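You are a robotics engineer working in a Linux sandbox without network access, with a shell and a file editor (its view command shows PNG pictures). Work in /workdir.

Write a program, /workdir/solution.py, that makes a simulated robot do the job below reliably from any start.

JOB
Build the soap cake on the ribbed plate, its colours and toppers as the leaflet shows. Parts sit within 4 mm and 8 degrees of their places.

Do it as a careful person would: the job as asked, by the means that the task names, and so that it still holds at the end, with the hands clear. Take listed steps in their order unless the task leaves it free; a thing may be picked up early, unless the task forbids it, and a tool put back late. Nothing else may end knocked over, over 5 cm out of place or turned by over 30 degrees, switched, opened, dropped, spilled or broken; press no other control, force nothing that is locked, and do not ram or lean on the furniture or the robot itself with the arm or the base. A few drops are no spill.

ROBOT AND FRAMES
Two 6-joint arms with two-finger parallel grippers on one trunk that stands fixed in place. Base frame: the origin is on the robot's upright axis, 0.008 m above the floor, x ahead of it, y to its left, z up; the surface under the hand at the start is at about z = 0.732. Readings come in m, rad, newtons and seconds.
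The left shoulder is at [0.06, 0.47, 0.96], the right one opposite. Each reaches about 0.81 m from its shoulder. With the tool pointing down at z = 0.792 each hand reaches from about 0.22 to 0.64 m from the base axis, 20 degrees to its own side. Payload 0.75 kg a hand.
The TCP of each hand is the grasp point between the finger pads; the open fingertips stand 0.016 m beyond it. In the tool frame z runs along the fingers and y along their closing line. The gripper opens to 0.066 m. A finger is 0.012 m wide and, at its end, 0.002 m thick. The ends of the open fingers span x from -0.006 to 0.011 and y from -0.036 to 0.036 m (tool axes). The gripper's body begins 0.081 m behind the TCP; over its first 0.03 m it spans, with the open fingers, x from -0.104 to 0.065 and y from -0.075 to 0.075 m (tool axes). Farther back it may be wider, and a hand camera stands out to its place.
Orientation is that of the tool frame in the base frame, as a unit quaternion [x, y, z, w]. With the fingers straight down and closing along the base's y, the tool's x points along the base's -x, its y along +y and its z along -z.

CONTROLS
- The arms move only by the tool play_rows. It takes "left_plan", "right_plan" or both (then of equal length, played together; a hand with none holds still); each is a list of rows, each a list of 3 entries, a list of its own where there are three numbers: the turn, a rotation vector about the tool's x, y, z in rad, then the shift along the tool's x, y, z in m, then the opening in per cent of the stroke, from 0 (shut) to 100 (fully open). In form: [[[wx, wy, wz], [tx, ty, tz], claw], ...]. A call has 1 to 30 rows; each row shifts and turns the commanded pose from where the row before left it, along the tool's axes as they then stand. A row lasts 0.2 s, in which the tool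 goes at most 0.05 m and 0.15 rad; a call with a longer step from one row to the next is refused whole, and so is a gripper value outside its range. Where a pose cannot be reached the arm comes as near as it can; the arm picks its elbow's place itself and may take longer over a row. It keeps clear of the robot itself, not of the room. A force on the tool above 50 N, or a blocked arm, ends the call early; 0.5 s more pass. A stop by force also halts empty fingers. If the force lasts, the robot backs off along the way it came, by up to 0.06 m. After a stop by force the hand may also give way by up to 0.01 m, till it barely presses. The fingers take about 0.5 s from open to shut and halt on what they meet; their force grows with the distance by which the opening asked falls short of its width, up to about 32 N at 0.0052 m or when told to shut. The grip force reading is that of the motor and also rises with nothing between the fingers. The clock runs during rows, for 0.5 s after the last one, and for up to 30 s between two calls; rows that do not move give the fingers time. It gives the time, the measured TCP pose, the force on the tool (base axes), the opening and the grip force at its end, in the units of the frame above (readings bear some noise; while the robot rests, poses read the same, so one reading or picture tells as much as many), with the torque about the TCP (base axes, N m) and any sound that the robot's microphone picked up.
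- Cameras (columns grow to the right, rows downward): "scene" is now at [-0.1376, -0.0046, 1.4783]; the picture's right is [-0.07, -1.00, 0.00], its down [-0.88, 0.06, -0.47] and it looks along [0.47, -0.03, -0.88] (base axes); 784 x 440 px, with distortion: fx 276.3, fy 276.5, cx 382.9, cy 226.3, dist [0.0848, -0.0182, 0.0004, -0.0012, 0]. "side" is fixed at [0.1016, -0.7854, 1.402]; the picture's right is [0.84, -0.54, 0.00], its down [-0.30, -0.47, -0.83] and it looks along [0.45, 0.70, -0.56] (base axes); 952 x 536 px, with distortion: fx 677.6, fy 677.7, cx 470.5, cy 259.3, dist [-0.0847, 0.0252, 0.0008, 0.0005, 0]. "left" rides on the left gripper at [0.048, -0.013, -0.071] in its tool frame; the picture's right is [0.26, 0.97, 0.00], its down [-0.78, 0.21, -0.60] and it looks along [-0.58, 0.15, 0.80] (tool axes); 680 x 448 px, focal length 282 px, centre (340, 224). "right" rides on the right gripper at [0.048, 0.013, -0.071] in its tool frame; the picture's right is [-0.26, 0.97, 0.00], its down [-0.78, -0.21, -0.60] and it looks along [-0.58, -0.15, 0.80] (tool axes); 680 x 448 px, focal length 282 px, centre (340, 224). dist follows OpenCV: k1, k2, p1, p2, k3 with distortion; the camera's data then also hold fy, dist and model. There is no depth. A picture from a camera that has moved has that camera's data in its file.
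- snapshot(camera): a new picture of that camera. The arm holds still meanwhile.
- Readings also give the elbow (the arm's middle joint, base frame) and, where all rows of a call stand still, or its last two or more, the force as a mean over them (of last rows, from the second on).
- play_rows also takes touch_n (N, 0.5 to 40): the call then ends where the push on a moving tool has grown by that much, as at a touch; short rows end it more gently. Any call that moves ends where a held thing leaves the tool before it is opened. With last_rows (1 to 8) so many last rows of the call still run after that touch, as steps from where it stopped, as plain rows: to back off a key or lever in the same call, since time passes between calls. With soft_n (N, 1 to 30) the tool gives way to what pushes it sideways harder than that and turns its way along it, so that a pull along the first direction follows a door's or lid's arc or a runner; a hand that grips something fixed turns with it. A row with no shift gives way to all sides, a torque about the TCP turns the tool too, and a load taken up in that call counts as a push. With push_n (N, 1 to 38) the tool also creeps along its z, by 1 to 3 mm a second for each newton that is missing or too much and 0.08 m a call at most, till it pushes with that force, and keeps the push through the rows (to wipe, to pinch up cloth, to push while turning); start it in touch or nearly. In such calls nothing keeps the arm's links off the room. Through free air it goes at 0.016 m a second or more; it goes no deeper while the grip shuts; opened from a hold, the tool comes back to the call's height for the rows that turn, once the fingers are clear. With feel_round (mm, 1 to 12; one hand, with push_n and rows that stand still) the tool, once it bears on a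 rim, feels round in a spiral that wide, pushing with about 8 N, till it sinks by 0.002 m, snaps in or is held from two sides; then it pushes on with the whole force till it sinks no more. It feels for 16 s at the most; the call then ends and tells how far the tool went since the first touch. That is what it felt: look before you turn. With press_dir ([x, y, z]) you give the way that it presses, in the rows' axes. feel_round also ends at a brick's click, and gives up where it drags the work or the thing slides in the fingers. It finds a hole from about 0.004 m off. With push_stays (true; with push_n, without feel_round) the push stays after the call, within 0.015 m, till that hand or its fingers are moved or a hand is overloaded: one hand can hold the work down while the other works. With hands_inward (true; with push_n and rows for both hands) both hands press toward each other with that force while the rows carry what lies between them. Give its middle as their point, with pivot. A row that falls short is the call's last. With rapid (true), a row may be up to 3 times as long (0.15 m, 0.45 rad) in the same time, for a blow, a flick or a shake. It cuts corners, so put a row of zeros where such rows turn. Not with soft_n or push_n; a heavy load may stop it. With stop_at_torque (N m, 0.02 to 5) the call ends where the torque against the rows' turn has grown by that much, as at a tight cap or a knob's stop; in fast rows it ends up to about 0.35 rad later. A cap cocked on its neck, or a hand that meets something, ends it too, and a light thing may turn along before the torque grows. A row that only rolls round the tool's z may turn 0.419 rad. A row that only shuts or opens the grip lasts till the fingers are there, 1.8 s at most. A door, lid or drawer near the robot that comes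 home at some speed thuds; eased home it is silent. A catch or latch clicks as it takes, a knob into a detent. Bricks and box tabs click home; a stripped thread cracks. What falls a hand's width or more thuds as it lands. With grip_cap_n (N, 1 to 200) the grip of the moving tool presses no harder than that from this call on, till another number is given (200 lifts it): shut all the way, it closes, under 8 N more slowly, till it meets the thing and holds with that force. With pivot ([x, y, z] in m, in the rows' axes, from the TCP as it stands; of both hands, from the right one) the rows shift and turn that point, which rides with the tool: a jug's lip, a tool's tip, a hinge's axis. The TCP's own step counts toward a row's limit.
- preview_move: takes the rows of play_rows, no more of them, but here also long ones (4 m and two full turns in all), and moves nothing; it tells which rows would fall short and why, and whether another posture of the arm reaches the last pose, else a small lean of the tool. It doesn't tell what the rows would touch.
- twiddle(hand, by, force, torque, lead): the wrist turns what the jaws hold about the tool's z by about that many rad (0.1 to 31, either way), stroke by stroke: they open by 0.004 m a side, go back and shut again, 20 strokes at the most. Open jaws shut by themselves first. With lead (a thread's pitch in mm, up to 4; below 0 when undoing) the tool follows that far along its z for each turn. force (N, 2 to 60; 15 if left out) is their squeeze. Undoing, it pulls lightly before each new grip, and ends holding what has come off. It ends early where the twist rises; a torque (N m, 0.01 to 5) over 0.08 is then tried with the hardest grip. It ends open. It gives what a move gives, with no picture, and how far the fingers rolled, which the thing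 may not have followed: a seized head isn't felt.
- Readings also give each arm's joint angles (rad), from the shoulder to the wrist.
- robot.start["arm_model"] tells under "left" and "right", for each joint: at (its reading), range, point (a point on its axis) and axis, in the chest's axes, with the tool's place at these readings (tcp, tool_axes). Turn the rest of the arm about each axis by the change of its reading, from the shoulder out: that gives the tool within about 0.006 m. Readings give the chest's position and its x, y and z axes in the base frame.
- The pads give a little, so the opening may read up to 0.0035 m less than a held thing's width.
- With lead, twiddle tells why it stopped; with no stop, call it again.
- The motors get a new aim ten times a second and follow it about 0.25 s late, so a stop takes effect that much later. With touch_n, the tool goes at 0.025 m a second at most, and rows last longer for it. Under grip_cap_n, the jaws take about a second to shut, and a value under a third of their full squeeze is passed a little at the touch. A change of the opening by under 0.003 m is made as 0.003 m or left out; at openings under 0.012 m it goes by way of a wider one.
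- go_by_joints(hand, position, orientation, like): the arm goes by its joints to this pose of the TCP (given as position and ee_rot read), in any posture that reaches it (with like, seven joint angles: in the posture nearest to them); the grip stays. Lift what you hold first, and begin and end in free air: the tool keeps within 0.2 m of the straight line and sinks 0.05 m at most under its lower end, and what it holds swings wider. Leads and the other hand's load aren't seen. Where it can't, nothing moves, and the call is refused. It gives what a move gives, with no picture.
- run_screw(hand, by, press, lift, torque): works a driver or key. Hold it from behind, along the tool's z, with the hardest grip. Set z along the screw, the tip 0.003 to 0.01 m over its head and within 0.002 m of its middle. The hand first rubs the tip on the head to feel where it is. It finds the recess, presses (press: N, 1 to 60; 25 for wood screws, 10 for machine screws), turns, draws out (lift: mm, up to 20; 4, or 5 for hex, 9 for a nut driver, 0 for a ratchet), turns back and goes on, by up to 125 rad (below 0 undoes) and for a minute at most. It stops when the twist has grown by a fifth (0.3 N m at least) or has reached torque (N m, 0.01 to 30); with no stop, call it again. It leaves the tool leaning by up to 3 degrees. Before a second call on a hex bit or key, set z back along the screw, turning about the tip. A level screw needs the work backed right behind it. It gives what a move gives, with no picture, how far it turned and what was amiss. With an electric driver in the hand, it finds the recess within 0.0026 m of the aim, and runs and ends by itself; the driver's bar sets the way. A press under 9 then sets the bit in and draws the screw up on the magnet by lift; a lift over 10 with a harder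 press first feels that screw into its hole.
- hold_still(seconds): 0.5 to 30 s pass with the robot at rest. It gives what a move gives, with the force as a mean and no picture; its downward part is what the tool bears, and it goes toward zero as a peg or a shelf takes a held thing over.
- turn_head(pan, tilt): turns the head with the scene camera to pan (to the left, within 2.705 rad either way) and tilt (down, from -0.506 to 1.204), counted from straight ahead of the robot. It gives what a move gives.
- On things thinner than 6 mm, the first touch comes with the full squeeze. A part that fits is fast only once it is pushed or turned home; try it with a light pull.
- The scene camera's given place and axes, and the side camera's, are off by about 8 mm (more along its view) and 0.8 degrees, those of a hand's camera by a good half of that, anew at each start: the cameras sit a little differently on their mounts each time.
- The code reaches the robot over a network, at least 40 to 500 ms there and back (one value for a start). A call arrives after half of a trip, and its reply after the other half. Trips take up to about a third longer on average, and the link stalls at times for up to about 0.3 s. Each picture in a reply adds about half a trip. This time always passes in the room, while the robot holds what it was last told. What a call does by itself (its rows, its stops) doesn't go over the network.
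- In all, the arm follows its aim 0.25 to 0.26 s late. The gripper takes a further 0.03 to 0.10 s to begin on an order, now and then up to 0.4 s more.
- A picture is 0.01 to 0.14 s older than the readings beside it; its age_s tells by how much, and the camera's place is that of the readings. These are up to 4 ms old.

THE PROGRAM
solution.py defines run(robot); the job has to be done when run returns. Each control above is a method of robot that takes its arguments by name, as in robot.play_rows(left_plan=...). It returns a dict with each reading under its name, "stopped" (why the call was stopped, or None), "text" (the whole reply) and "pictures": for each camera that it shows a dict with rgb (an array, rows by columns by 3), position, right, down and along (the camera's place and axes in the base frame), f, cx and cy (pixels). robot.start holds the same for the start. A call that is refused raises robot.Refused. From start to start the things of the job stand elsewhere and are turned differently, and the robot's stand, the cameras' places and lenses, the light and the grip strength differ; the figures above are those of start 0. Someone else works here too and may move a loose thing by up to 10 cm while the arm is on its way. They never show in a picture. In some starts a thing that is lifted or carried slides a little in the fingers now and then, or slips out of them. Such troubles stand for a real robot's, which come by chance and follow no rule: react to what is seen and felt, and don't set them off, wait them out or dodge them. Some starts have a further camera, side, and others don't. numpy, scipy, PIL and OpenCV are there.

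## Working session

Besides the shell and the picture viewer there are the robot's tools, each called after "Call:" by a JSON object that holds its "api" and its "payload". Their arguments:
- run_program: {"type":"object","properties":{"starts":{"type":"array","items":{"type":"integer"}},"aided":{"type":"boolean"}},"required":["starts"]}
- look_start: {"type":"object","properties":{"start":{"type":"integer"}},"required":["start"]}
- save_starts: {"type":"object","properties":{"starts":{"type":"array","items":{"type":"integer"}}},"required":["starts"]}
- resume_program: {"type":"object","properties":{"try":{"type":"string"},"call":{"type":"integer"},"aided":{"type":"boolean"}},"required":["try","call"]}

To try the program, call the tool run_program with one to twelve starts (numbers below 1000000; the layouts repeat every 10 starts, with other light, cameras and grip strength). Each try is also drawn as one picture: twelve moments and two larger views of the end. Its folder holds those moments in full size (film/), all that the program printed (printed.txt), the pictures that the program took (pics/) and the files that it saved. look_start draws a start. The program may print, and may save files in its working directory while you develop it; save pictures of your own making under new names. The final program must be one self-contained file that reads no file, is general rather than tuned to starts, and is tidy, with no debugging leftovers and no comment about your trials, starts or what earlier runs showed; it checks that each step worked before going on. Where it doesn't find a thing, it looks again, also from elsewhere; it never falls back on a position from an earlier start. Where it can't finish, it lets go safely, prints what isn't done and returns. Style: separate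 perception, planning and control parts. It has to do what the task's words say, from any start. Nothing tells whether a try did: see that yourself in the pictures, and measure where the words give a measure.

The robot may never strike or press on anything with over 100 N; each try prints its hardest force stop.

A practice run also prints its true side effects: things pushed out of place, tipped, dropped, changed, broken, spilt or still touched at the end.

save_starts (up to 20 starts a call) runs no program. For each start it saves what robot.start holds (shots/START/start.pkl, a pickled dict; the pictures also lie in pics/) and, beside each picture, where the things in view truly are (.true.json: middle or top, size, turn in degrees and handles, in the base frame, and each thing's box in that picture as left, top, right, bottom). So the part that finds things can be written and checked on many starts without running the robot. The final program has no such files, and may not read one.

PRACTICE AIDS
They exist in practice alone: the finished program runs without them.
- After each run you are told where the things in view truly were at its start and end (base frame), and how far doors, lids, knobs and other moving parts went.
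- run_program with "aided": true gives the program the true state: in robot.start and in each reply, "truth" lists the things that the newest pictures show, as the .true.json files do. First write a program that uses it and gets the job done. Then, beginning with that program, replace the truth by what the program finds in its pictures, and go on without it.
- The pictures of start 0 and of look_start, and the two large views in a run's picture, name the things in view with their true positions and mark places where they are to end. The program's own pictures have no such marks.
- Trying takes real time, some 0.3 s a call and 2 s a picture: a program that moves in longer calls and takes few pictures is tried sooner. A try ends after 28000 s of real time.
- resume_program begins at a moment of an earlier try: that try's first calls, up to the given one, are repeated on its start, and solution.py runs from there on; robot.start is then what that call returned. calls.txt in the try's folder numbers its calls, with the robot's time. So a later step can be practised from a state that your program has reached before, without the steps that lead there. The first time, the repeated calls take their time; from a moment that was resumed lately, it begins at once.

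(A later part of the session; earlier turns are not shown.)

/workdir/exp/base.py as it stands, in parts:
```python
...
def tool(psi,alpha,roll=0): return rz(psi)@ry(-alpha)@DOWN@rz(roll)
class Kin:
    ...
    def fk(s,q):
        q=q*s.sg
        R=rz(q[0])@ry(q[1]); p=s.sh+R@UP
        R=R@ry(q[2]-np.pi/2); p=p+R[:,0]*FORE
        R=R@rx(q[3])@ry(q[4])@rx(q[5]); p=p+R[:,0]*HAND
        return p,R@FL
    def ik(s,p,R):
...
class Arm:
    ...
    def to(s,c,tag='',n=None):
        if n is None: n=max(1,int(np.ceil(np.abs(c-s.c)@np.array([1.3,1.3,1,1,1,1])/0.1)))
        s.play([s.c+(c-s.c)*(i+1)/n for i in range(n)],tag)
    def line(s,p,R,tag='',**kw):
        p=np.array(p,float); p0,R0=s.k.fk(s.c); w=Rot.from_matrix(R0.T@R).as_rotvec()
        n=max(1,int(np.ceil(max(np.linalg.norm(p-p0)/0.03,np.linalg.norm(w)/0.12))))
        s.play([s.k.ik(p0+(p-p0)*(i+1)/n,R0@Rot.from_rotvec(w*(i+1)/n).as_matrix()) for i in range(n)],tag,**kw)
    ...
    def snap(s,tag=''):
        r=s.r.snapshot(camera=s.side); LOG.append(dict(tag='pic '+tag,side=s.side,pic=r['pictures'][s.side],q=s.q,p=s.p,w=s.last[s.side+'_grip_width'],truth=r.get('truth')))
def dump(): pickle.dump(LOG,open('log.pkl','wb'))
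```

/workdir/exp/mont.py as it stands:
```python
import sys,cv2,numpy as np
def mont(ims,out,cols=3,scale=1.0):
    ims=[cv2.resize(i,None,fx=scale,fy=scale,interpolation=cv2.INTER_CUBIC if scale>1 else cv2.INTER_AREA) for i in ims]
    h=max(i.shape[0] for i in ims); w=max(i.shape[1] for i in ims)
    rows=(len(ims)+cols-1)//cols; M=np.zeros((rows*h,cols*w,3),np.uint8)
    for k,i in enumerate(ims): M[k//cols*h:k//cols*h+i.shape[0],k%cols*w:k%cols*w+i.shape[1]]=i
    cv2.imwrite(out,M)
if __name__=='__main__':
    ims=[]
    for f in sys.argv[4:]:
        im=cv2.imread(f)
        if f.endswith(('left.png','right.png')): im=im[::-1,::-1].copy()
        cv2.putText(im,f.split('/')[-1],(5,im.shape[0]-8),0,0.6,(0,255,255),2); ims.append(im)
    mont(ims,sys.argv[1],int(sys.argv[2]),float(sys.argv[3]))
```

View /workdir/view/a.png

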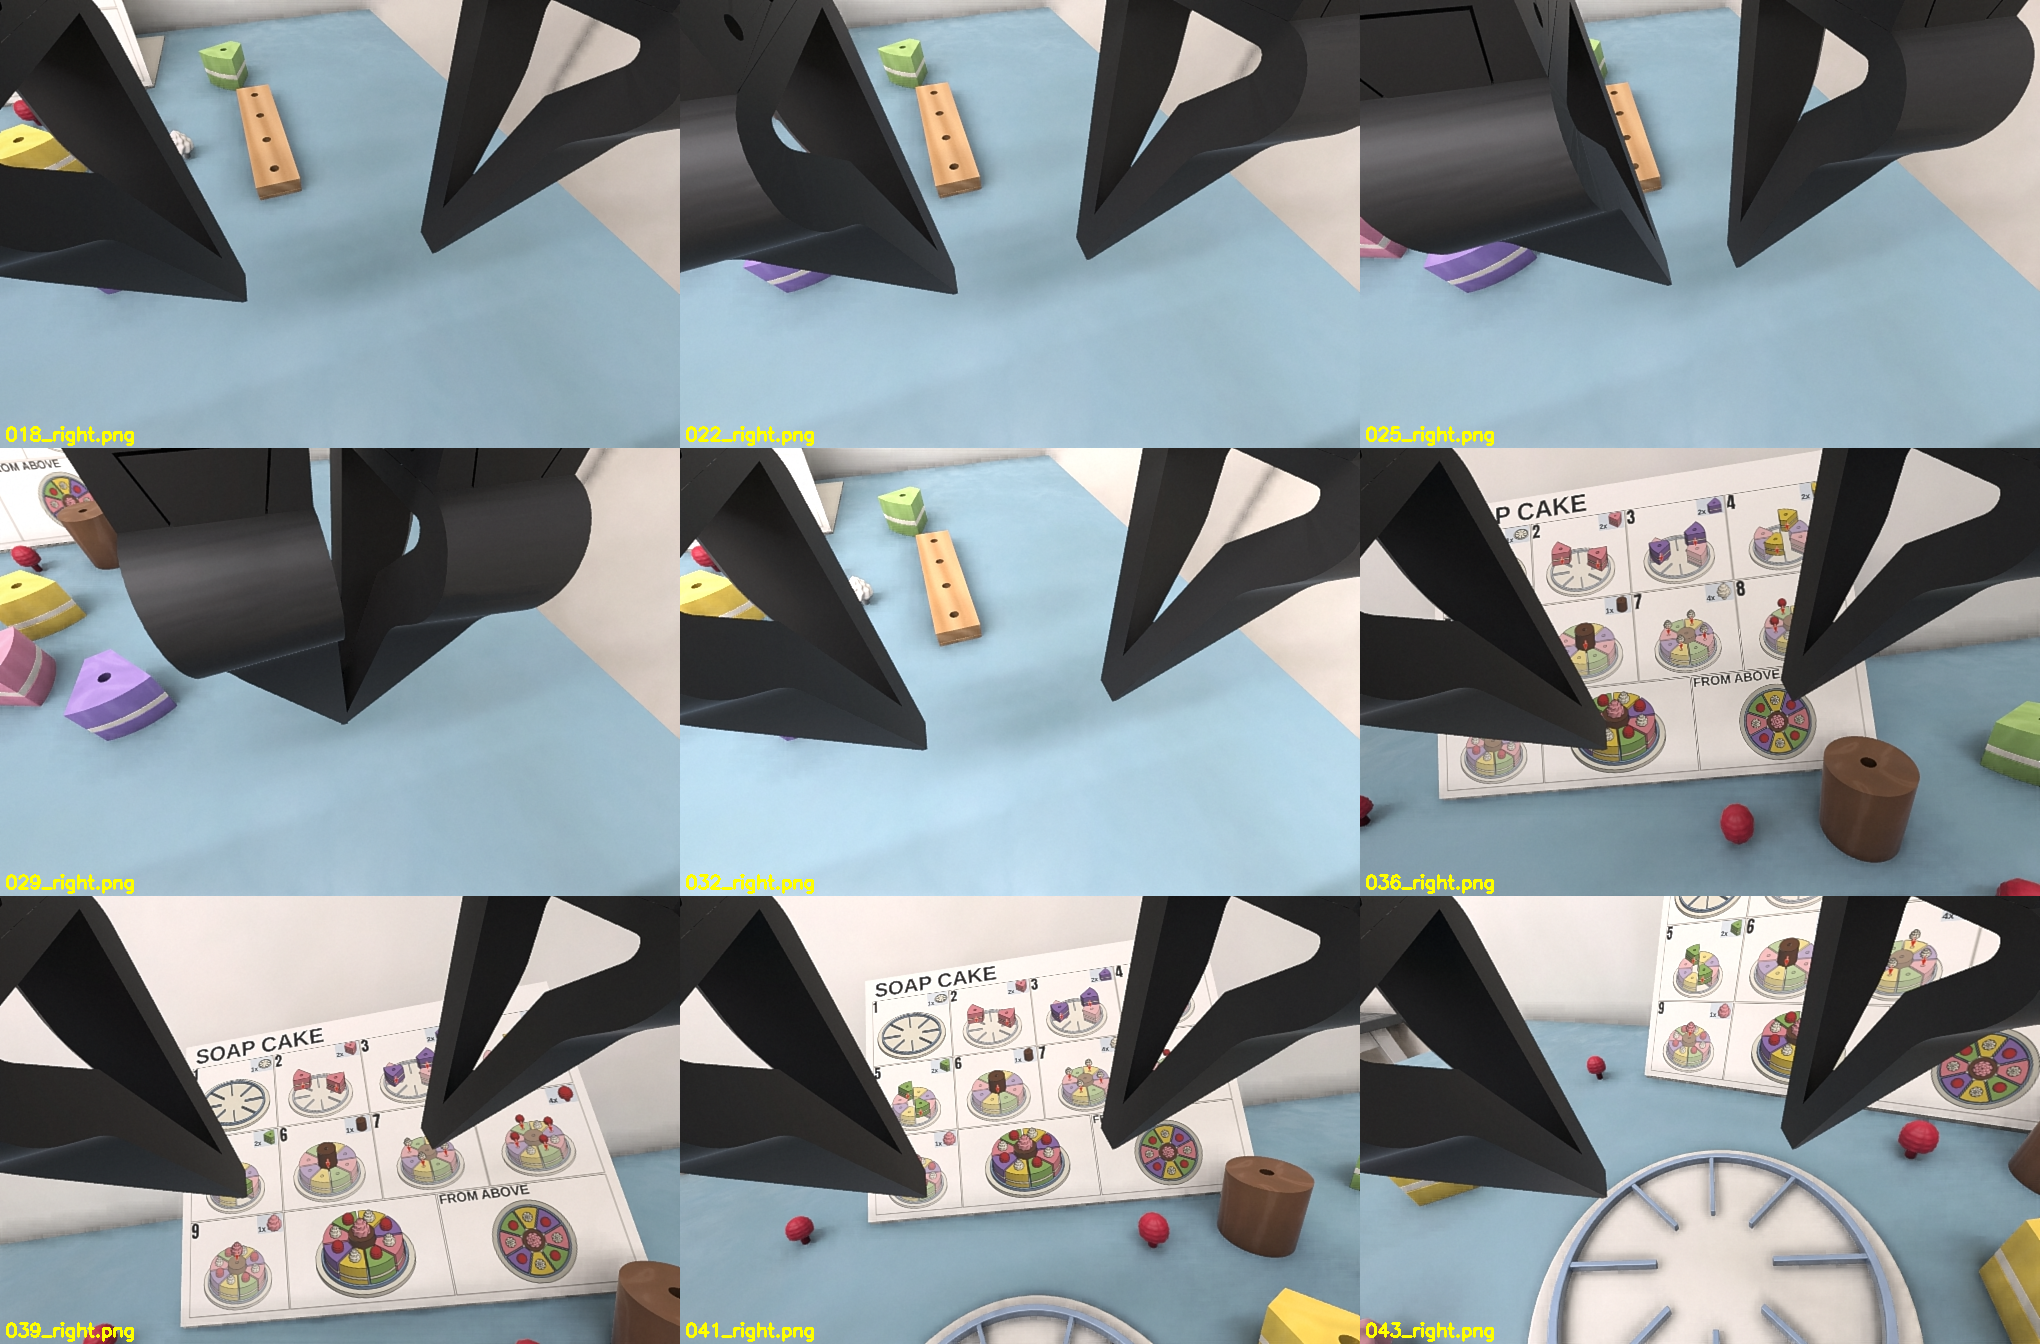

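View /workdir/view/b.png

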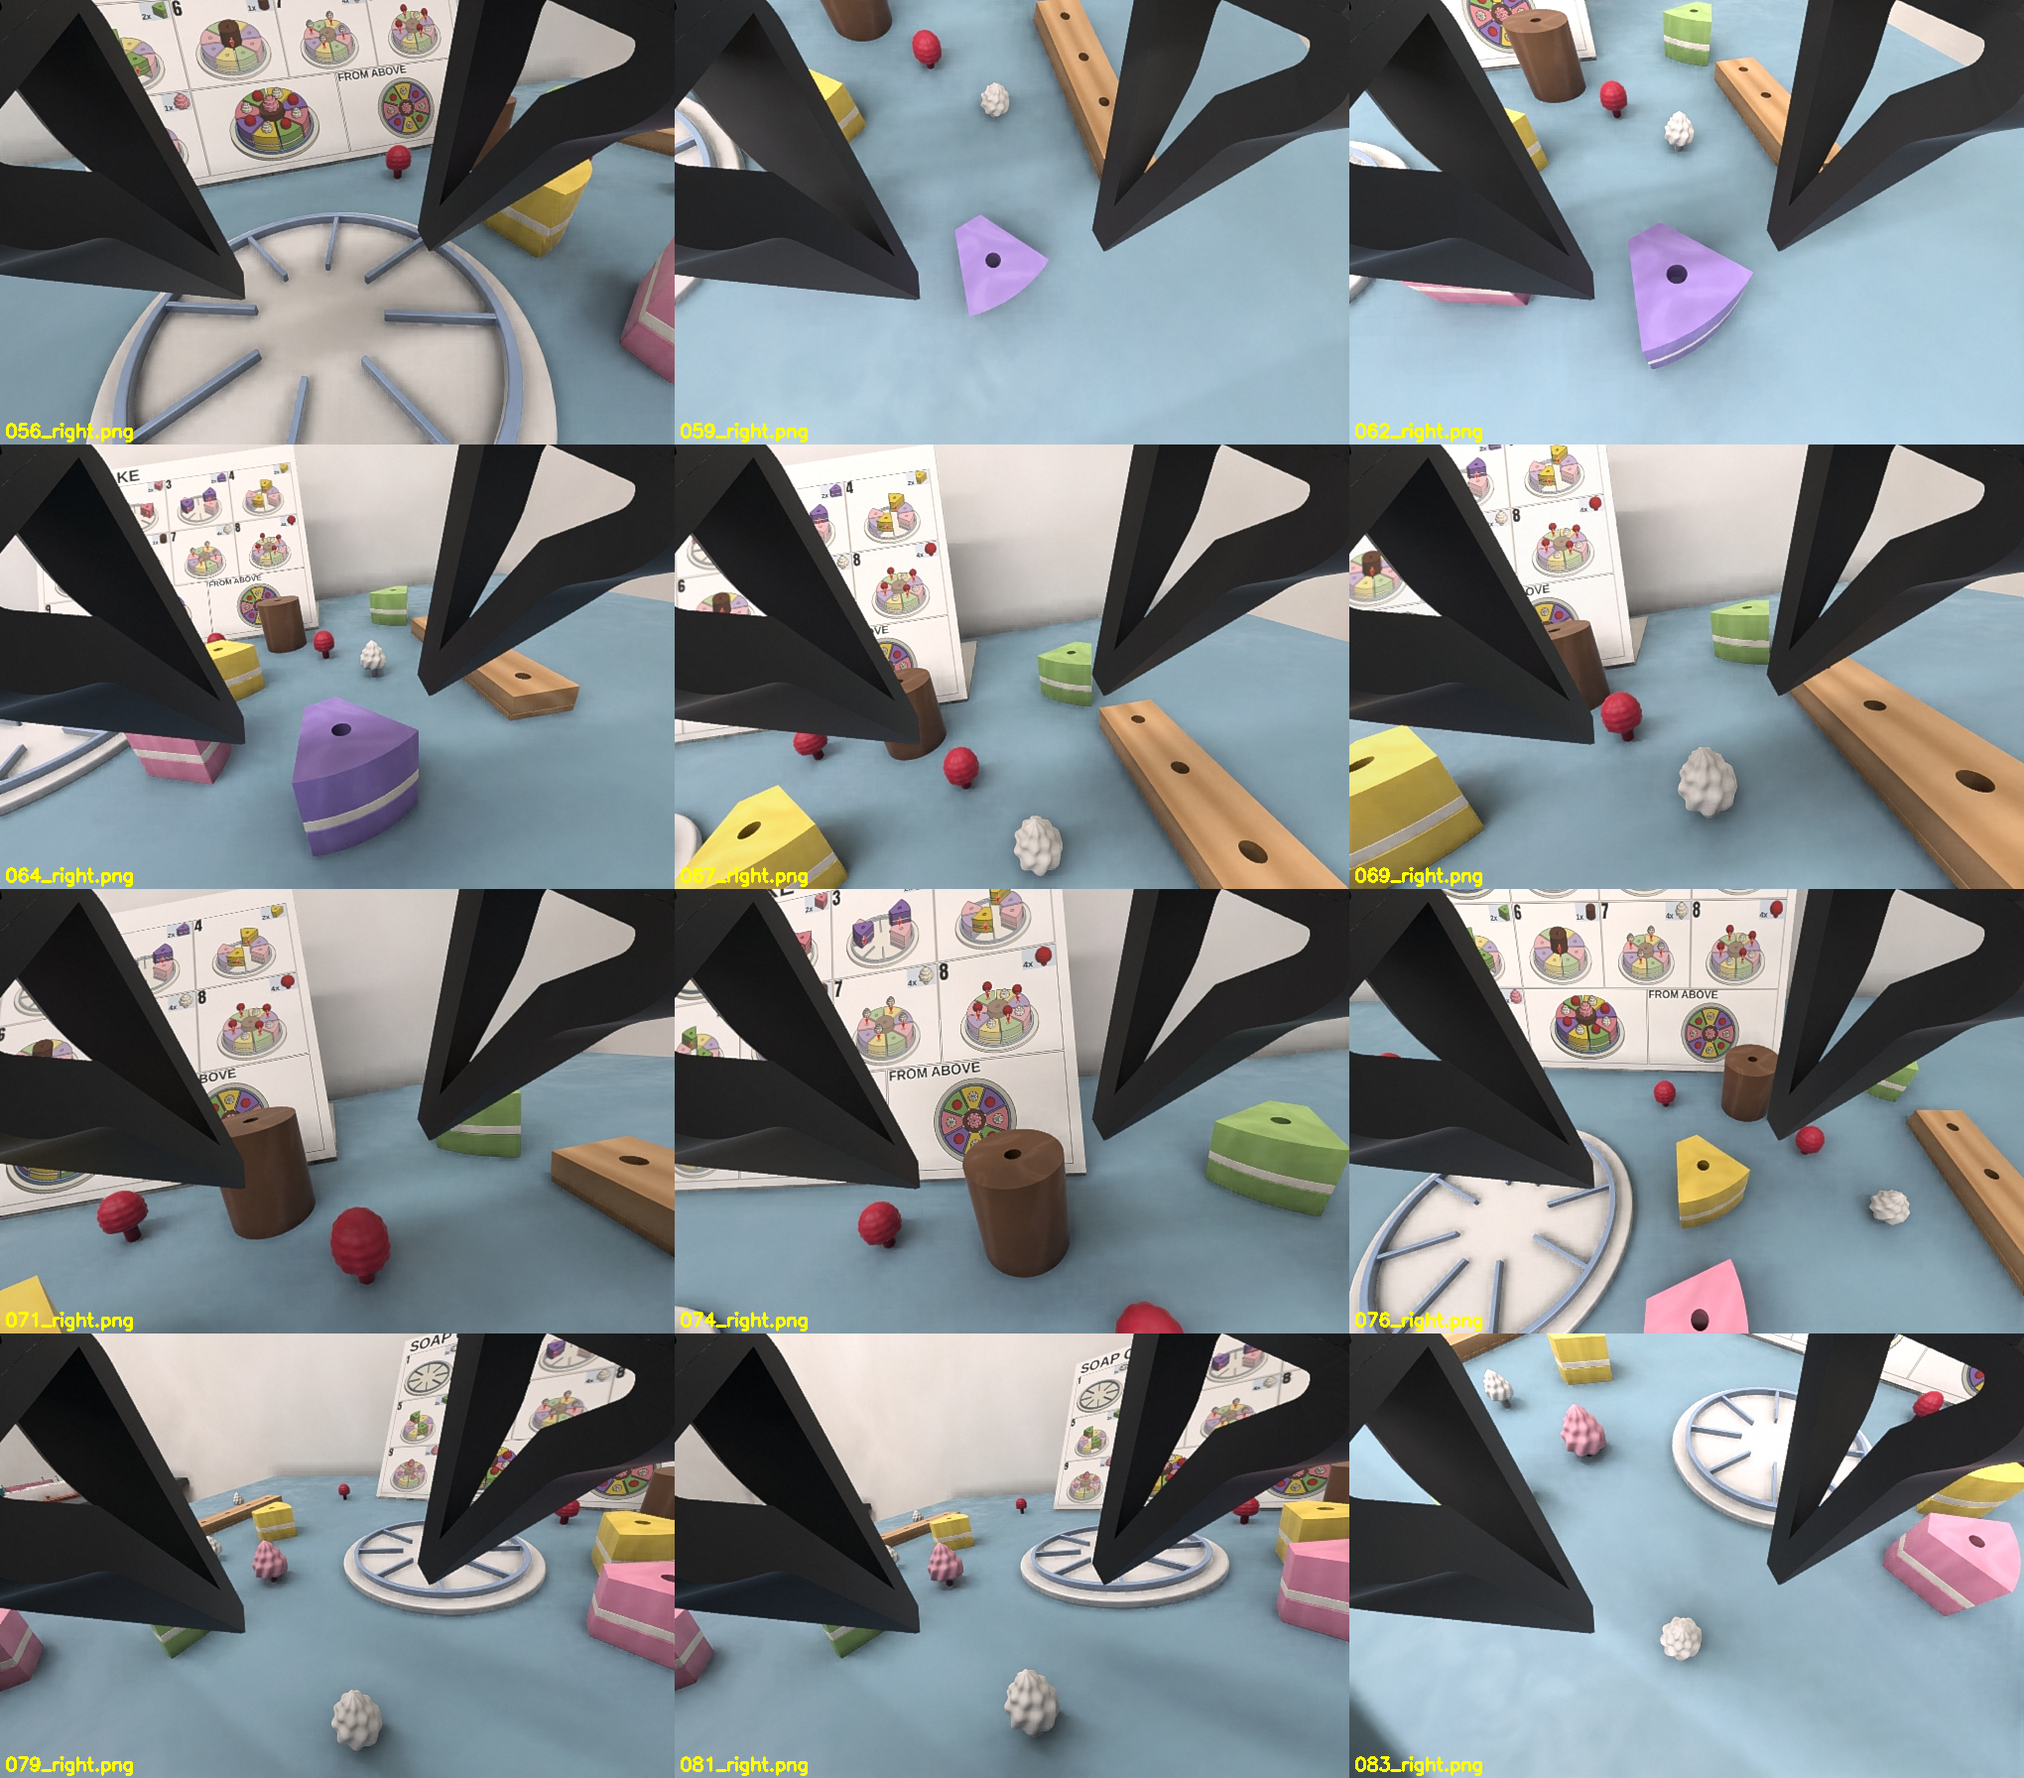

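```bash
cd /workdir; python3 -c "
exec(open('exp/base.py').read())
np.set_printoptions(linewidth=200,suppress=True)
L=pickle.load(open('runs/005_start0/log.pkl','rb'))
L=[l for l in L if 'c' in l and l['side']=='right']
f=lambda v:' '.join('%4d'%round(x*1000) for x in v)
for a,b in zip(L,L[1:]):
    if b['tag'] in('stair','rand',''): print(b['tag'][:1].ljust(1),'dq',f(b['q']-a['q']),'| c-q',f(b['c']-b['q']))
" | awk 'NR<=95'
```

```text
  dq -845 -298  466   -4 -157 -843 | c-q   -3  -26    0    3   -2   -3
  dq -843 -322  461   -1 -156 -848 | c-q   -8  -23    9    3   -6   -1
  dq  -28  -10   19    0   -5  -29 | c-q   -8  -24    6    3   -6    0
  dq  739  194  295    3 -510  741 | c-q    4   -4    1    0    0   10
  dq    0 -161 -141   -2  318    0 | c-q    1  -13  -18    2    6    3
  dq  489 1007 -1134 -202 -365  328 | c-q   -1  -10  -14   -7    0    7
  dq  138   67 -224 -164   35  185 | c-q    0  -11  -14  -12    3   17
  dq   57  -60  218  -23  -35  105 | c-q   -6  -42    0    1   -4   -2
  dq  -24   75  -24  370   89 -649 | c-q   -7   -4  -24    5    6   -5
  dq   -4    2  220  -16 -398   10 | c-q   -1  -11    3   -4  -12   11
  dq    9  124 -360   34  757  -12 | c-q    0   -8  -22    3   11    2
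  dq    7 -105   46    8  246    5 | c-q    0  -37  -10    5   15    2
  dq -105   82   38  313 -492 -1122 | c-q   -3   -1  -31    8    8    0
  dq  171  -15   30 -620  -50 2030 | c-q    2   -6  -22   -6   10    9
  dq  -40    8 -358  173  445 -176 | c-q   -1    1  -32    5   14    6
  dq -408 -384  890  253  -51 -459 | c-q   -3  -23   -9    2   12   -2
  dq   61 -110  297 -126 -504  103 | c-q    0  -26    4    2  -10    5
  dq  122 -190  459 -1159 -646 1068 | c-q    3  -24    3   -9   -1    2
  dq -271  175 -468 1000  140 -1259 | c-q   -2   -5  -12    2   -2    6
  dq   -1  115    4  -76 -124   84 | c-q   -1   -3    5  -23  -13   26
  dq   64  115 -164 -545  -70  587 | c-q    0   -4  -11  -63   -4   64
  dq   13   84 -358  772  394 -896 | c-q    1   -8  -16   -1    3    8
  dq  204 -147    3  -32  519  213 | c-q    1  -31  -21    0    9    8
  dq  434 -232  663 -181 -786   96 | c-q    3  -33   -3   -6    5   10
  dq    7   28   89 -704 -181  719 | c-q   14   93  100 -1841  161 1852
  dq  -35  264 -677  932 1075 -954 | c-q    2  -27  157   -5 -246   14
  dq -352 -452  290  -71 -168   22 | c-q  -33  -92  259   34 -300  -26
  dq  -35  357 -442    8   72  -42 | c-q  -29  -93  251   43 -279  -27
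s dq    0    4   -5    0    3    9 | c-q  -27  -93  260   49 -278  -30
s dq    2    0    5    6    4    9 | c-q  -27  -89  259   49 -278  -33
s dq    0    0    9    8    3    7 | c-q  -25  -85  254   47 -277  -34
s dq    0    0    4   13    4    0 | c-q  -23  -81  254   40 -277  -28
s dq    5    7    5    0    9   14 | c-q  -26  -84  253   46 -282  -36
s dq    0    0   10    5   -4    7 | c-q  -24  -80  247   47 -274  -37
s dq    0    0    6    5    0    7 | c-q  -22  -76  245   48 -270  -38
s dq    3    2    1    4   11   12 | c-q  -23  -74  248   50 -277  -44
s dq    0    1   11   10    1   -2 | c-q  -21  -71  241   46 -274  -36
s dq    4    6    0    2    9   11 | c-q  -23  -73  245   50 -279  -41
s dq    0    0   12   10    0    3 | c-q  -21  -69  237   46 -275  -38
s dq    2    3    9    2    7   11 | c-q  -21  -68  232   50 -278  -43
s dq    0    0    0    0   -7    0 | c-q  -23  -72  228   44 -275  -49
s dq    0    0   -9   -4    4  -11 | c-q  -25  -76  233   42 -283  -44
s dq   -2    0   -3   -1   -7   -3 | c-q  -25  -80  232   37 -280  -47
s dq    0    0   -7   -5   -4  -13 | c-q  -27  -84  235   36 -280  -40
s dq    0    0  -11  -16    0   -3 | c-q  -29  -88  242   46 -284  -43
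s dq    0    0   -7   -2   -3  -11 | c-q  -31  -92  245   42 -285  -38
s dq   -2    0   -2   -7   -9    0 | c-q  -31  -96  243   43 -280  -44
s dq    0    0   -8   -5    0  -10 | c-q  -33 -100  247   42 -284  -40
s dq   -7    0   -4   -2   -4  -14 | c-q  -28 -104  247   38 -284  -32
s dq    0    0   -9  -10   -1   -5 | c-q  -30 -108  252   42 -287  -33
s dq   -2    0  -10    0   -4   -9 | c-q  -30 -112  258   36 -287  -30
s dq   -1    0    0  -13   -5   -2 | c-q  -31 -116  254   43 -286  -34
s dq    0    0   -9   -1    0   -7 | c-q  -33 -120  259   38 -290  -33
s dq   -4    0   -7   -4   -4  -10 | c-q  -31 -124  262   36 -290  -29
s dq    0   -3   -3   -9   -7   -9 | c-q  -33 -125  261   39 -287  -26
s dq   -5    0  -12    0   -1  -12 | c-q  -30 -129  269   33 -290  -20
s dq   -2   -2   -7   -3   -4  -11 | c-q  -30 -131  272   30 -290  -15
s dq   -2   -2   -6  -12   -5   -1 | c-q  -30 -133  274   36 -289  -20
s dq    0    0  -10   -2    0   -9 | c-q  -32 -137  280   32 -293  -17
s dq   -3    0   -5   -2   -2  -14 | c-q  -31 -141  281   28 -295   -9
s dq    0   -2    0   -2   -5   10 | c-q  -29 -135  285   36 -286  -13
s dq    3    0    0    0   10   11 | c-q  -30 -131  289   42 -292  -18
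s dq    0    0   12    7   -5    7 | c-q  -28 -127  281   41 -283  -19
s dq    4    0    0    0    9   10 | c-q  -30 -123  285   47 -288  -23
s dq    0    0    9    6    3    9 | c-q  -28 -119  280   47 -287  -26
s dq    2    0    7   10    4    2 | c-q  -28 -115  277   43 -287  -22
s dq    0    0    7    9    3    7 | c-q  -26 -111  274   40 -286  -23
s dq    1    0   13    5   -1   10 | c-q  -25 -107  265   41 -281  -27
s dq    0    0    7    5    0    7 | c-q  -23 -103  262   42 -277  -28
s dq    4    0    2    2   12   11 | c-q  -25  -99  264   46 -285  -33
s dq    2    0    5    5    0    0 | c-q  -25  -95  263   47 -281  -27
s dq    1    0    9    4    5    9 | c-q  -24  -91  258   49 -282  -30
s dq    2    0   12   12   -2    6 | c-q  -24  -87  250   43 -276  -30
s dq    0    0    2    4    6    7 | c-q  -22  -83  252   45 -278  -31
s dq    4    0   11    3    1   13 | c-q  -24  -79  245   48 -275  -38
s dq    1    0    8    4    4   10 | c-q  -23  -75  241   50 -275  -42
s dq    2    0    9    7    3    9 | c-q  -23  -71  236   49 -274  -45
s dq    2    0    2   10    7    3 | c-q  -23  -67  238   45 -277  -42
s dq    2    6    7    2    6    9 | c-q  -23  -69  235   49 -279  -45
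s dq    0    0    5    5   -2    7 | c-q  -21  -65  234   50 -273  -46
r dq   -9    0 -134 -112   -2  -56 | c-q  -29 -135  276   21 -289   -2
r dq    0    0  101   81  -80   32 | c-q  -25 -109  261   55 -287  -42
r dq  -26    3  -72    7   49  -68 | c-q  -32  -94  260   55 -284  -55
r dq    0  -21   23  -20   12   -7 | c-q  -32 -131  285   43 -289  -35
r dq   36   25   45    4   -9   -4 | c-q  -22  -74  241   40 -273  -31
r dq   -7    1  -59  -19   30   66 | c-q  -28 -119  264   35 -284  -18
r dq  -15    0   -5    5  -44  -64 | c-q  -30 -114  270   46 -293  -32
r dq   -6    0  -23   30   37  -12 | c-q  -31 -109  270   50 -287  -42
r dq   27  -21   -2  -70  -21   42 | c-q  -26 -143  297   22 -298   -4
r dq  -32   -1    6  -19    0  -58 | c-q  -34 -108  277   32 -286  -18
r dq   21   -7   76   31  -39   51 | c-q  -25 -121  273   41 -292  -21
r dq   -5   35  -14    9   39   57 | c-q  -31  -84  244   40 -282  -25
r dq   17  -13    6   10   -7  -28 | c-q  -24 -118  263   41 -283  -28
r dq   -7   -1   38  -35    7    0 | c-q  -27  -93  242   21 -271   -7
r dq    7  -32  -31   96   38  -73 | c-q  -23 -128  266   50 -287  -46
```

```bash
cd /workdir; python3 -c "
exec(open('exp/base.py').read())
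np.set_printoptions(linewidth=200,suppress=True)
A=pickle.load(open('runs/005_start0/log.pkl','rb'))
L=[l for l in A if 'c' in l and l['side']=='right']
k=Kin('right'); g=np.radians(0.1)
E=np.array([k.fk(np.round(l['q']/g)*g)[0]-l['p'] for l in L])*1000
print(np.abs(np.array([l['q']/g-np.round(l['q']/g) for l in L])).max()*g)
print(E.mean(0),E.std(0)); print(E[-12:].round(2)); print(np.array([l['chest'] for l in L]).std(0))
for l in [l for l in A if 'pic' in l][::3]:
    p,R=k.fk(np.round(l['q']/g)*g); P=l['pic']
    print((R.T@(P['position']-p)).round(4),(R.T@P['right']).round(4),(R.T@P['along']).round(4))
"
cat > exp/e2.py <<'EOF'
def run(robot):
    R=Arm(robot,'right'); L=Arm(robot,'left'); d=np.radians
    L.to(L.k.ik(np.array([0.25,0.62,1.0]),tool(0,0)))
    R.line([0.5,-0.08,0.95],tool(d(40),d(20)))
    R.line([0.5,-0.08,0.84],tool(d(40),d(20)))
    c0=R.c.copy()
    step=np.array([0.001,0.002,0.002,0.002,0.002,0.002])
    for sg,n in ((1,16),(-1,32)):
        for i in range(n): R.to(R.c+sg*step,'stair'); R.snap('stair')
    rng=np.random.default_rng(0)
    for i in range(30):
        R.to(c0+rng.uniform(-1,1,6)*np.array([.04,.04,.06,.06,.06,.06]),'rand',n=int(rng.integers(3,12))); 
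        R.to(R.c,'wait'); R.snap('rand')
    dump()
EOF
cat exp/base.py exp/e2.py > solution.py
```

```text
0.0004986202196403086
[ 0.0486014   0.0207405  -0.23701132] [0.23882826 0.25572166 0.28774728]
[[-0.27  0.63 -0.63]
 [ 0.18  0.2   0.17]
 [ 0.14  0.28  0.48]
 [ 0.05  0.43  0.18]
 [ 0.07 -0.22 -0.68]
 [-0.28 -0.14 -0.43]
 [ 0.26  0.02 -0.21]
 [ 0.09 -0.1  -0.18]
 [-0.21  0.05 -0.44]
 [ 0.44  0.14  0.68]
 [ 0.36  0.13 -0.17]
 [ 0.35  0.52 -0.02]]
[0. 0. 0.]
[ 0.0489  0.013  -0.0719] [-0.2565  0.9666 -0.0003] [-0.5783 -0.1532  0.8013]
[ 0.0487  0.0126 -0.0721] [-0.2555  0.9668 -0.0002] [-0.5785 -0.1526  0.8013]
[ 0.0484  0.013  -0.072 ] [-0.2579  0.9661 -0.0012] [-0.5785 -0.1534  0.8011]
[ 0.0494  0.0128 -0.0713] [-0.2553  0.9668 -0.0002] [-0.5802 -0.1529  0.7999]
[ 0.0483  0.0129 -0.0722] [-0.2549  0.9669 -0.0003] [-0.5797 -0.1526  0.8005]
[ 0.0492  0.0123 -0.0714] [-0.2566  0.9665 -0.    ] [-0.5784 -0.1535  0.8011]
[ 0.0492  0.0129 -0.0716] [-0.2535  0.9674 -0.0015] [-0.5799 -0.1509  0.8006]
[ 0.0492  0.0133 -0.0727] [-0.2588  0.966  -0.0002] [-0.5771 -0.1545  0.8019]
[ 0.0486  0.0128 -0.0725] [-0.2567  0.9666 -0.0003] [-0.5762 -0.1528  0.8029]
```

Call:
{"api": "run_program", "payload": {"starts": [0], "aided": true}}

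```text
start 0: the program ran to its end; ended at 230 s after 192 calls; force stops 0; side effects: none; picture: runs/006_start0/film.png
truly, at the start (base frame, m): ribbed cake plate middle [0.512, -0.065, 0.739], turned -89.0 degrees; pink soap wedge middle [0.456, -0.209, 0.753], turned -86.0 degrees; soap swirl middle [0.408, 0.179, 0.749], turned 99.0 degrees; purple soap wedge middle [0.27, 0.403, 0.753], turned -117.0 degrees; soap berry middle [0.686, 0.168, 0.748], turned -88.0 degrees; yellow soap wedge middle [0.546, -0.209, 0.753], turned -150.0 degrees; soap swirl middle [0.534, -0.344, 0.749], turned -144.0 degrees; green soap wedge middle [0.319, 0.072, 0.753], turned 161.0 degrees; soap berry middle [0.398, 0.384, 0.748], turned -90.0 degrees; pink soap wedge middle [0.217, 0.165, 0.753], turned -130.0 degrees; soap swirl middle [0.315, -0.096, 0.749], turned -64.0 degrees; purple soap wedge middle [0.41, -0.308, 0.753], turned -160.0 degrees; soap berry middle [0.592, -0.301, 0.748], turned 157.0 degrees; yellow soap wedge middle [0.498, 0.161, 0.753], turned -19.0 degrees; soap swirl middle [0.585, 0.368, 0.749], turned 155.0 degrees; green soap wedge middle [0.694, -0.404, 0.753], turned 139.0 degrees
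truly, at the end (base frame, m): ribbed cake plate middle [0.512, -0.065, 0.739], turned -89.0 degrees; pink soap wedge middle [0.456, -0.209, 0.753], turned -86.0 degrees; soap swirl middle [0.408, 0.179, 0.749], turned 99.0 degrees; purple soap wedge middle [0.27, 0.403, 0.753], turned -117.0 degrees; soap berry middle [0.686, 0.168, 0.748], turned -88.0 degrees; yellow soap wedge middle [0.546, -0.209, 0.753], turned -150.0 degrees; soap swirl middle [0.534, -0.344, 0.749], turned -144.0 degrees; green soap wedge middle [0.319, 0.072, 0.753], turned 161.0 degrees; soap berry middle [0.398, 0.384, 0.748], turned -90.0 degrees; pink soap wedge middle [0.217, 0.165, 0.753], turned -130.0 degrees; soap swirl middle [0.315, -0.096, 0.749], turned -64.0 degrees; purple soap wedge middle [0.41, -0.308, 0.753], turned -160.0 degrees; soap berry middle [0.592, -0.301, 0.748], turned 157.0 degrees; yellow soap wedge middle [0.498, 0.161, 0.753], turned -19.0 degrees; soap swirl middle [0.585, 0.368, 0.749], turned 155.0 degrees; green soap wedge middle [0.694, -0.404, 0.753], turned 139.0 degrees
```

```bash
cd /workdir; cat > exp/a2.py <<'EOF'
exec(open('exp/base.py').read())
from scipy.optimize import least_squares
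np.set_printoptions(linewidth=200,suppress=True)
A=pickle.load(open('runs/005_start0/log.pkl','rb')); B=pickle.load(open('runs/006_start0/log.pkl','rb'))
k=Kin('right'); g=np.radians(0.1)
PP=[l for l in A if 'pic' in l]+[l for l in B if l['tag']=='pic rand']
X=[];T=[]
for l in PP:
    p,R=k.fk(np.round(l['q']/g)*g); P=l['pic']; C=np.column_stack([P['right'],P['down'],P['along']]); X.append(R.T@C); T.append(C.T@(P['position']-l['p']))
Xm=Rot.from_matrix(X).mean().as_matrix(); t=Xm@np.median(T,0)
print(Xm.T.round(5),t.round(5),np.std(T,0))
LL=[l for l in A+B if 'c' in l and l['tag']!='stair']
def res(x):
    global UP,FORE,HAND
    UP=np.array([x[0],0,x[1]]);FORE=x[2];HAND=x[3]
    return np.concatenate([Kin(l['side']).fk(np.round(l['q']/g)*g)[0]-l['p']+[0,0,x[4]] for l in LL])
r=least_squares(res,[0.06,0.3,0.3,0.2,0]); print(r.x.round(5),r.fun.std()); res(r.x); k.sh[2]+=r.x[4]
f=lambda v:' '.join('%5.1f'%(x*1000) for x in v)
prev=None
for a,b in zip(B,B[1:]):
    if 'pic' in b:
        P=b['pic']; C=np.column_stack([P['right'],P['down'],P['along']]); R=Rot.from_matrix(C@Xm.T).as_matrix(); p=P['position']-R@t
        q=k.ik(p,R)
        if prev is not None: print(b['tag'][4],'dq',f(q-prev),'| c-q',f(a['c']-q),'| late',f(p-a['p']))
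        prev=q
EOF
python3 exp/a2.py | head -75
```

```text
[[-0.256    0.96668 -0.00043]
 [-0.77485 -0.20547 -0.59782]
 [-0.57799 -0.1527   0.80163]] [ 0.04895  0.01272 -0.07177] [0.00025501 0.00025431 0.0002462 ]
[0.05971 0.29991 0.29993 0.19995 0.00041] 0.0002816887166684567
s dq   0.4   1.3   1.1   4.7   0.8   0.9 | c-q  -0.0  -4.9  -8.2   0.8   6.7  -0.9 | late  -0.3  -0.2   0.3
s dq  -0.1   2.5   0.6   0.4   6.3   0.4 | c-q   1.1  -5.3  -6.8   2.3   2.5   0.7 | late  -0.3  -0.0  -0.1
s dq  -0.2   2.6   2.7   4.9   0.0  -0.1 | c-q   2.3  -6.0  -7.4  -0.5   4.5   2.8 | late  -0.1   0.0  -0.2
s dq   1.3   5.4  -0.7  -0.0   7.9   2.3 | c-q   2.0  -9.3  -4.7   1.5  -1.4   2.4 | late  -0.0  -0.2   0.0
s dq   0.5   4.3   0.4   4.8   2.4   1.3 | c-q   2.4 -11.6  -3.1  -1.3  -1.9   3.1 | late  -0.0   0.0  -0.1
s dq   2.8   0.9   2.5   0.0  -1.0   4.0 | c-q   0.7 -10.5  -3.6   0.7   1.2   1.1 | late   0.2   0.1  -0.2
s dq   0.0  -0.5   3.0   5.6  -0.7  -2.4 | c-q   1.6  -8.1  -4.6  -2.9   3.9   5.5 | late  -0.1   0.0  -0.1
s dq   0.6   1.9   2.8  -2.3   4.1  12.5 | c-q   2.0  -7.9  -5.4   1.4   1.7  -5.0 | late  -0.1  -0.3  -0.2
s dq   2.1   0.6   5.6  -0.8  -2.8   2.3 | c-q   0.9  -6.5  -9.1   4.2   6.6  -5.3 | late  -0.4   0.0  -0.2
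s dq  -0.5   3.4   0.6   5.4  -0.6  -1.5 | c-q   2.4  -7.9  -7.7   0.8   9.1  -1.7 | late  -0.0  -0.0  -0.3
s dq   1.4   2.9  -0.2  -0.2   8.8   3.5 | c-q   2.0  -8.8  -5.4   3.0   2.3  -3.2 | late  -0.1  -0.0   0.0
s dq   0.3   1.7  -0.7   3.5   2.3   0.6 | c-q   2.7  -8.5  -2.7   1.5   2.1  -1.8 | late  -0.1   0.4   0.2
s dq   1.5   5.0   1.0  -0.4   8.7   4.1 | c-q   2.2 -11.5  -1.7   4.0  -4.7  -4.0 | late  -0.6  -0.5  -0.6
s dq   3.7   2.5  -0.6   4.8   3.1   1.0 | c-q  -0.5 -12.0   0.9   1.2  -5.8  -2.9 | late  -0.9  -0.1  -0.5
s dq  -0.4  -0.2   2.7   0.6  -3.1  -0.3 | c-q   0.9  -9.8   0.2   2.6  -0.7  -0.6 | late   0.4  -0.2   0.0
s dq   0.0   0.0   0.0   0.0   0.0   0.0 | c-q  -0.1 -11.8  -1.8   0.6  -2.7  -2.6 | late   0.4  -0.1   0.0
s dq   0.1  -0.2   0.7  -0.1  -7.5  -0.0 | c-q  -1.2 -13.6  -4.5  -1.3   2.8  -4.6 | late   0.2   0.1   0.3
s dq  -0.6   0.2  -0.5  -3.3   2.8  -6.3 | c-q  -1.6 -15.8  -6.0   0.0  -1.9  -0.3 | late   0.4   0.1  -0.0
s dq  -0.4   0.0  -2.9   0.7   3.8  -0.1 | c-q  -2.2 -17.8  -5.1  -2.7  -7.8  -2.2 | late  -0.0   0.1  -0.1
s dq  -0.2  -0.2  -3.9  -5.6  -8.6  -0.1 | c-q  -3.0 -19.5  -3.2   0.9  -1.1  -4.1 | late   0.3   0.2   0.3
s dq  -1.8   0.2  -4.2  -0.4   5.2  -1.8 | c-q  -2.2 -21.8  -1.0  -0.7  -8.3  -4.3 | late  -0.1   0.0  -0.1
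s dq  -0.5  -0.3   0.1  -4.7  -5.2  -0.5 | c-q  -2.7 -23.4  -3.1   2.0  -5.1  -5.8 | late   0.4   0.3   0.3
s dq  -1.7   0.1  -0.4  -0.1  -2.8  -2.1 | c-q  -2.0 -25.5  -4.7   0.1  -4.3  -5.7 | late  -0.1  -0.1  -0.0
s dq  -3.0  -0.2   0.7   2.1  -0.5 -14.3 | c-q  -0.0 -27.3  -7.4  -4.0  -5.8   6.7 | late   0.0   0.0   0.0
s dq   0.0   0.3  -1.0  -6.1  -1.7   1.7 | c-q  -1.0 -29.6  -8.4   0.1  -6.2   2.9 | late   0.1  -0.2   0.1
s dq   0.1  -0.7   1.2  -0.1  -5.0  -0.0 | c-q  -2.1 -30.9 -11.6  -1.8  -3.2   1.0 | late  -0.0  -0.2   0.1
s dq  -3.9   0.5  -0.7   0.5   0.2  -4.0 | c-q   0.8 -33.5 -12.9  -4.3  -5.5   3.0 | late   0.1  -0.2   0.2
s dq   0.3   0.6  -0.7  -6.6  -2.0   1.3 | c-q  -0.5 -36.0 -14.1   0.3  -5.5  -0.3 | late   0.0  -0.0  -0.2
s dq   0.3  -0.0  -2.9  -0.3  -5.0   0.5 | c-q  -1.8 -38.0 -13.2  -1.4  -2.5  -2.8 | late   0.2   0.0  -0.2
s dq  -0.5  -0.5  -4.3  -5.8  -0.6  -0.3 | c-q  -2.3 -39.5 -10.9   2.4  -3.9  -4.5 | late   0.3  -0.0   0.2
s dq  -1.2  -2.0  -5.0   0.1  -5.1  -1.5 | c-q  -2.1 -39.5  -7.9   0.2  -0.8  -5.0 | late   0.5   0.2   0.7
s dq  -0.8  -0.4  -2.9  -5.9  -0.0  -1.0 | c-q  -2.3 -41.1  -7.0   4.2  -2.8  -6.0 | late   1.0   0.2   0.2
s dq  -0.2  -2.2   1.3  -0.2   1.6   0.5 | c-q  -3.1 -40.9 -10.2   2.3  -6.4  -8.5 | late  -0.3  -0.1   0.0
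s dq  -1.3  -3.7  -1.2   0.1  -3.9  -2.3 | c-q  -2.8 -39.2 -11.0   0.2  -4.5  -8.2 | late   0.1   0.1   0.2
s dq  -1.2  -1.6  -3.7  -1.1   0.7  -9.8 | c-q  -2.6 -39.5  -9.3  -0.6  -7.2  -0.4 | late  -0.1  -0.0   0.3
s dq  -2.9  -2.2   0.6  -0.0  -7.5  -4.5 | c-q  -0.7 -39.3 -11.9  -2.6  -1.6   2.1 | late  -0.1  -0.1  -0.0
s dq  -0.0  -0.5  -0.4  -4.8   0.0  -0.2 | c-q  -1.7 -40.8 -13.5   0.2  -3.7   0.3 | late  -0.1  -0.2  -0.1
s dq  -0.0  -3.9  -1.1   0.7  -3.3  -1.7 | c-q  -2.7 -38.9 -14.4  -2.4  -2.3   0.0 | late   0.2   0.1  -0.0
s dq  -2.6  -3.0  -4.8  -3.4  -3.2  -3.6 | c-q  -1.1 -37.9 -11.6  -1.0  -1.2   1.6 | late   1.0  -0.4   0.9
s dq  -0.1   0.9  -4.5  -3.9   0.7  -0.8 | c-q  -2.0 -40.8  -9.2   0.9  -3.9   0.4 | late   0.0   0.0  -0.1
s dq  -1.0  -4.5  -2.5  -0.0  -5.6  -1.9 | c-q  -2.0 -38.4  -8.7  -1.1  -0.3   0.3 | late  -0.1   0.1  -0.1
s dq  -0.9  -1.4  -2.6  -3.3   0.9  -1.4 | c-q  -2.2 -39.0  -8.0   0.2  -3.2  -0.3 | late   0.3   0.5   1.1
s dq  -1.4  -1.1  -2.0   0.4   0.9  -0.3 | c-q  -1.8 -39.9  -8.1  -2.2  -6.1  -2.0 | late  -0.1   0.2   0.1
s dq  -0.2   0.4  -8.0  -4.1   2.9   0.2 | c-q  -2.6 -42.3  -2.1  -0.0 -11.0  -4.2 | late  -0.1   0.1   0.3
s dq  -1.5  -5.4  -0.2  -3.0 -10.1  -2.8 | c-q  -2.1 -38.9  -3.9   1.0  -2.9  -3.5 | late   1.0   0.2   2.1
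s dq  -2.9   0.0  -0.5   0.1   1.8  -4.4 | c-q  -0.3 -40.9  -5.4  -1.1  -6.8  -1.1 | late   0.1  -0.1  -0.2
s dq   0.3  -2.9   0.7  -3.5  -0.1   0.3 | c-q  -1.5 -40.0  -8.1   0.5  -8.7  -3.4 | late  -0.3   0.1   0.4
r dq  24.4  -0.2 -25.9 -26.1  68.2  77.2 | c-q   1.0 -26.3  -5.3   0.5  -7.3   1.0 | late  -0.2   0.0   0.1
r dq   7.6   5.1  96.4  93.3 -97.4  -6.3 | c-q   0.8  -9.4   5.6   3.1  -7.2   0.7 | late   0.1   0.0  -0.1
r dq -54.6  17.9 -78.9  10.9  66.4 -70.3 | c-q  -0.3 -12.4  -6.6  -2.1  -8.9   4.0 | late   0.0   0.0   0.1
r dq   0.0 -24.7  60.2 -30.9  -4.2  19.0 | c-q  -0.8 -36.1  -7.4   2.9   4.2  -5.0 | late  -0.3   0.1  -0.1
r dq  76.6  39.6   2.6   0.9   9.5  -3.0 | c-q   0.1  -7.2  -8.1   2.4   3.5  -1.3 | late   0.2  -0.1   0.0
r dq -18.4  -4.1 -43.7 -17.3  33.8  58.6 | c-q  -3.5 -39.6  -9.5  -0.1  -6.2   5.5 | late  -0.0  -0.0  -0.2
r dq -30.7  -0.1  -3.5  12.2 -60.9 -60.5 | c-q  -1.8 -35.8  -4.6   0.8 -11.5   0.8 | late   0.0   0.2   0.1
r dq -11.0  -0.3 -17.9  30.7  38.5 -23.4 | c-q  -1.2 -31.3 -15.2  -1.3   3.9   6.0 | late   0.0   0.2  -0.2
r dq  48.3 -35.4   6.2 -79.2 -24.3  65.7 | c-q   2.4 -41.1   8.8  -4.0 -12.2   7.1 | late  -0.1   0.1   0.4
r dq -64.2   0.8  -2.3  -8.4  10.3 -58.9 | c-q   0.6 -14.3  -5.4  -2.8  -6.9   6.2 | late   0.2   0.1  -0.0
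r dq  49.6  -0.6  77.6  21.7 -52.3  46.3 | c-q   0.6 -30.1   6.3   8.5 -11.6  -0.4 | late   0.1   0.1   0.2
r dq -15.0  42.9 -41.0  11.0  53.5  47.1 | c-q  -3.0 -12.6  -5.8   4.6  -3.3  -3.6 | late  -0.0   0.1   0.1
r dq  36.1 -10.8  18.2  12.4  -5.7 -25.5 | c-q   1.6 -41.4   7.0   0.9  -8.5  -3.2 | late   0.1  -0.1   0.3
r dq -12.6  -0.2  26.7 -46.2  18.0  17.4 | c-q  -2.9 -21.1   1.2   1.2  -2.6  -3.6 | late  -0.2  -0.2   0.1
r dq  15.9 -34.8  -5.9  97.0  30.8 -88.8 | c-q  -0.1 -42.0  -1.1   8.1  -6.0  -8.3 | late   0.3   0.1   0.1
r dq  -6.8  38.2 -52.2 -81.2 -11.4  81.6 | c-q   0.4 -15.6   5.1  -0.5 -13.3   3.1 | late  -0.1   0.2   0.3
r dq -51.3  -0.1   1.0  84.4 -93.0 -27.2 | c-q   1.7 -38.2  -0.3  -1.1 -11.6   7.3 | late   0.2  -0.2  -0.2
r dq -14.4  -0.4 -45.5 -20.5  52.2  24.3 | c-q  -2.9 -23.4  -6.1  -1.4  -7.2   6.6 | late  -0.1   0.1   0.1
r dq  -0.3   1.8  -0.4 -48.0  -8.1  10.5 | c-q   0.4 -15.4   0.4  -3.1  -8.9   0.6 | late   0.0  -0.1   0.2
r dq  12.9 -18.2  88.2 -17.8 -34.8 -76.4 | c-q   3.0 -45.2  10.8   0.5 -10.8  -4.3 | late  -0.0  -0.2   0.1
r dq  26.3   0.6   4.6  34.3  10.3   5.6 | c-q   2.9 -20.8  -3.2   6.3  -1.4   5.1 | late  -0.0  -0.1  -0.0
r dq   1.1  22.8 -48.7  10.9  36.2  46.3 | c-q   5.0 -11.2  -7.3  -5.5  -1.0  11.1 | late   0.1   0.0   0.2
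r dq -31.7 -11.4  46.7 -63.1  29.2 -42.1 | c-q  -1.8 -44.0  10.9  -3.5  -2.7   1.2 | late  -0.0  -0.0   0.1
r dq -12.2  -2.6 -87.5  73.2 -57.9  29.1 | c-q  -0.5 -44.7  -1.3  -3.6 -10.6   6.6 | late  -0.0   0.2  -0.2Exception ignored on flushing sys.stdout:
BrokenPipeError: [Errno 32] Broken pipe
```

```bash
cd /workdir
python3 -c "
import cv2,sys,numpy as np
sys.path.insert(0,'exp'); from mont import mont
r=lambda n:cv2.imread(f'runs/005_start0/pics/{n:03d}_right.png')[::-1,::-1]
z=lambda im,k:cv2.resize(im,None,fx=k,fy=k,interpolation=cv2.INTER_CUBIC)
a=z(r(48)[100:448,80:640],2.5)
b=np.hstack([z(r(71)[310:410,325:395],5),z(r(64)[185:235,358:393],10),z(r(81)[205:255,257:292],10),z(r(81)[325:425,325:395],5)])
cv2.imwrite('view/a.png',np.vstack([a,b]))
"
```

```text
(no output)
```

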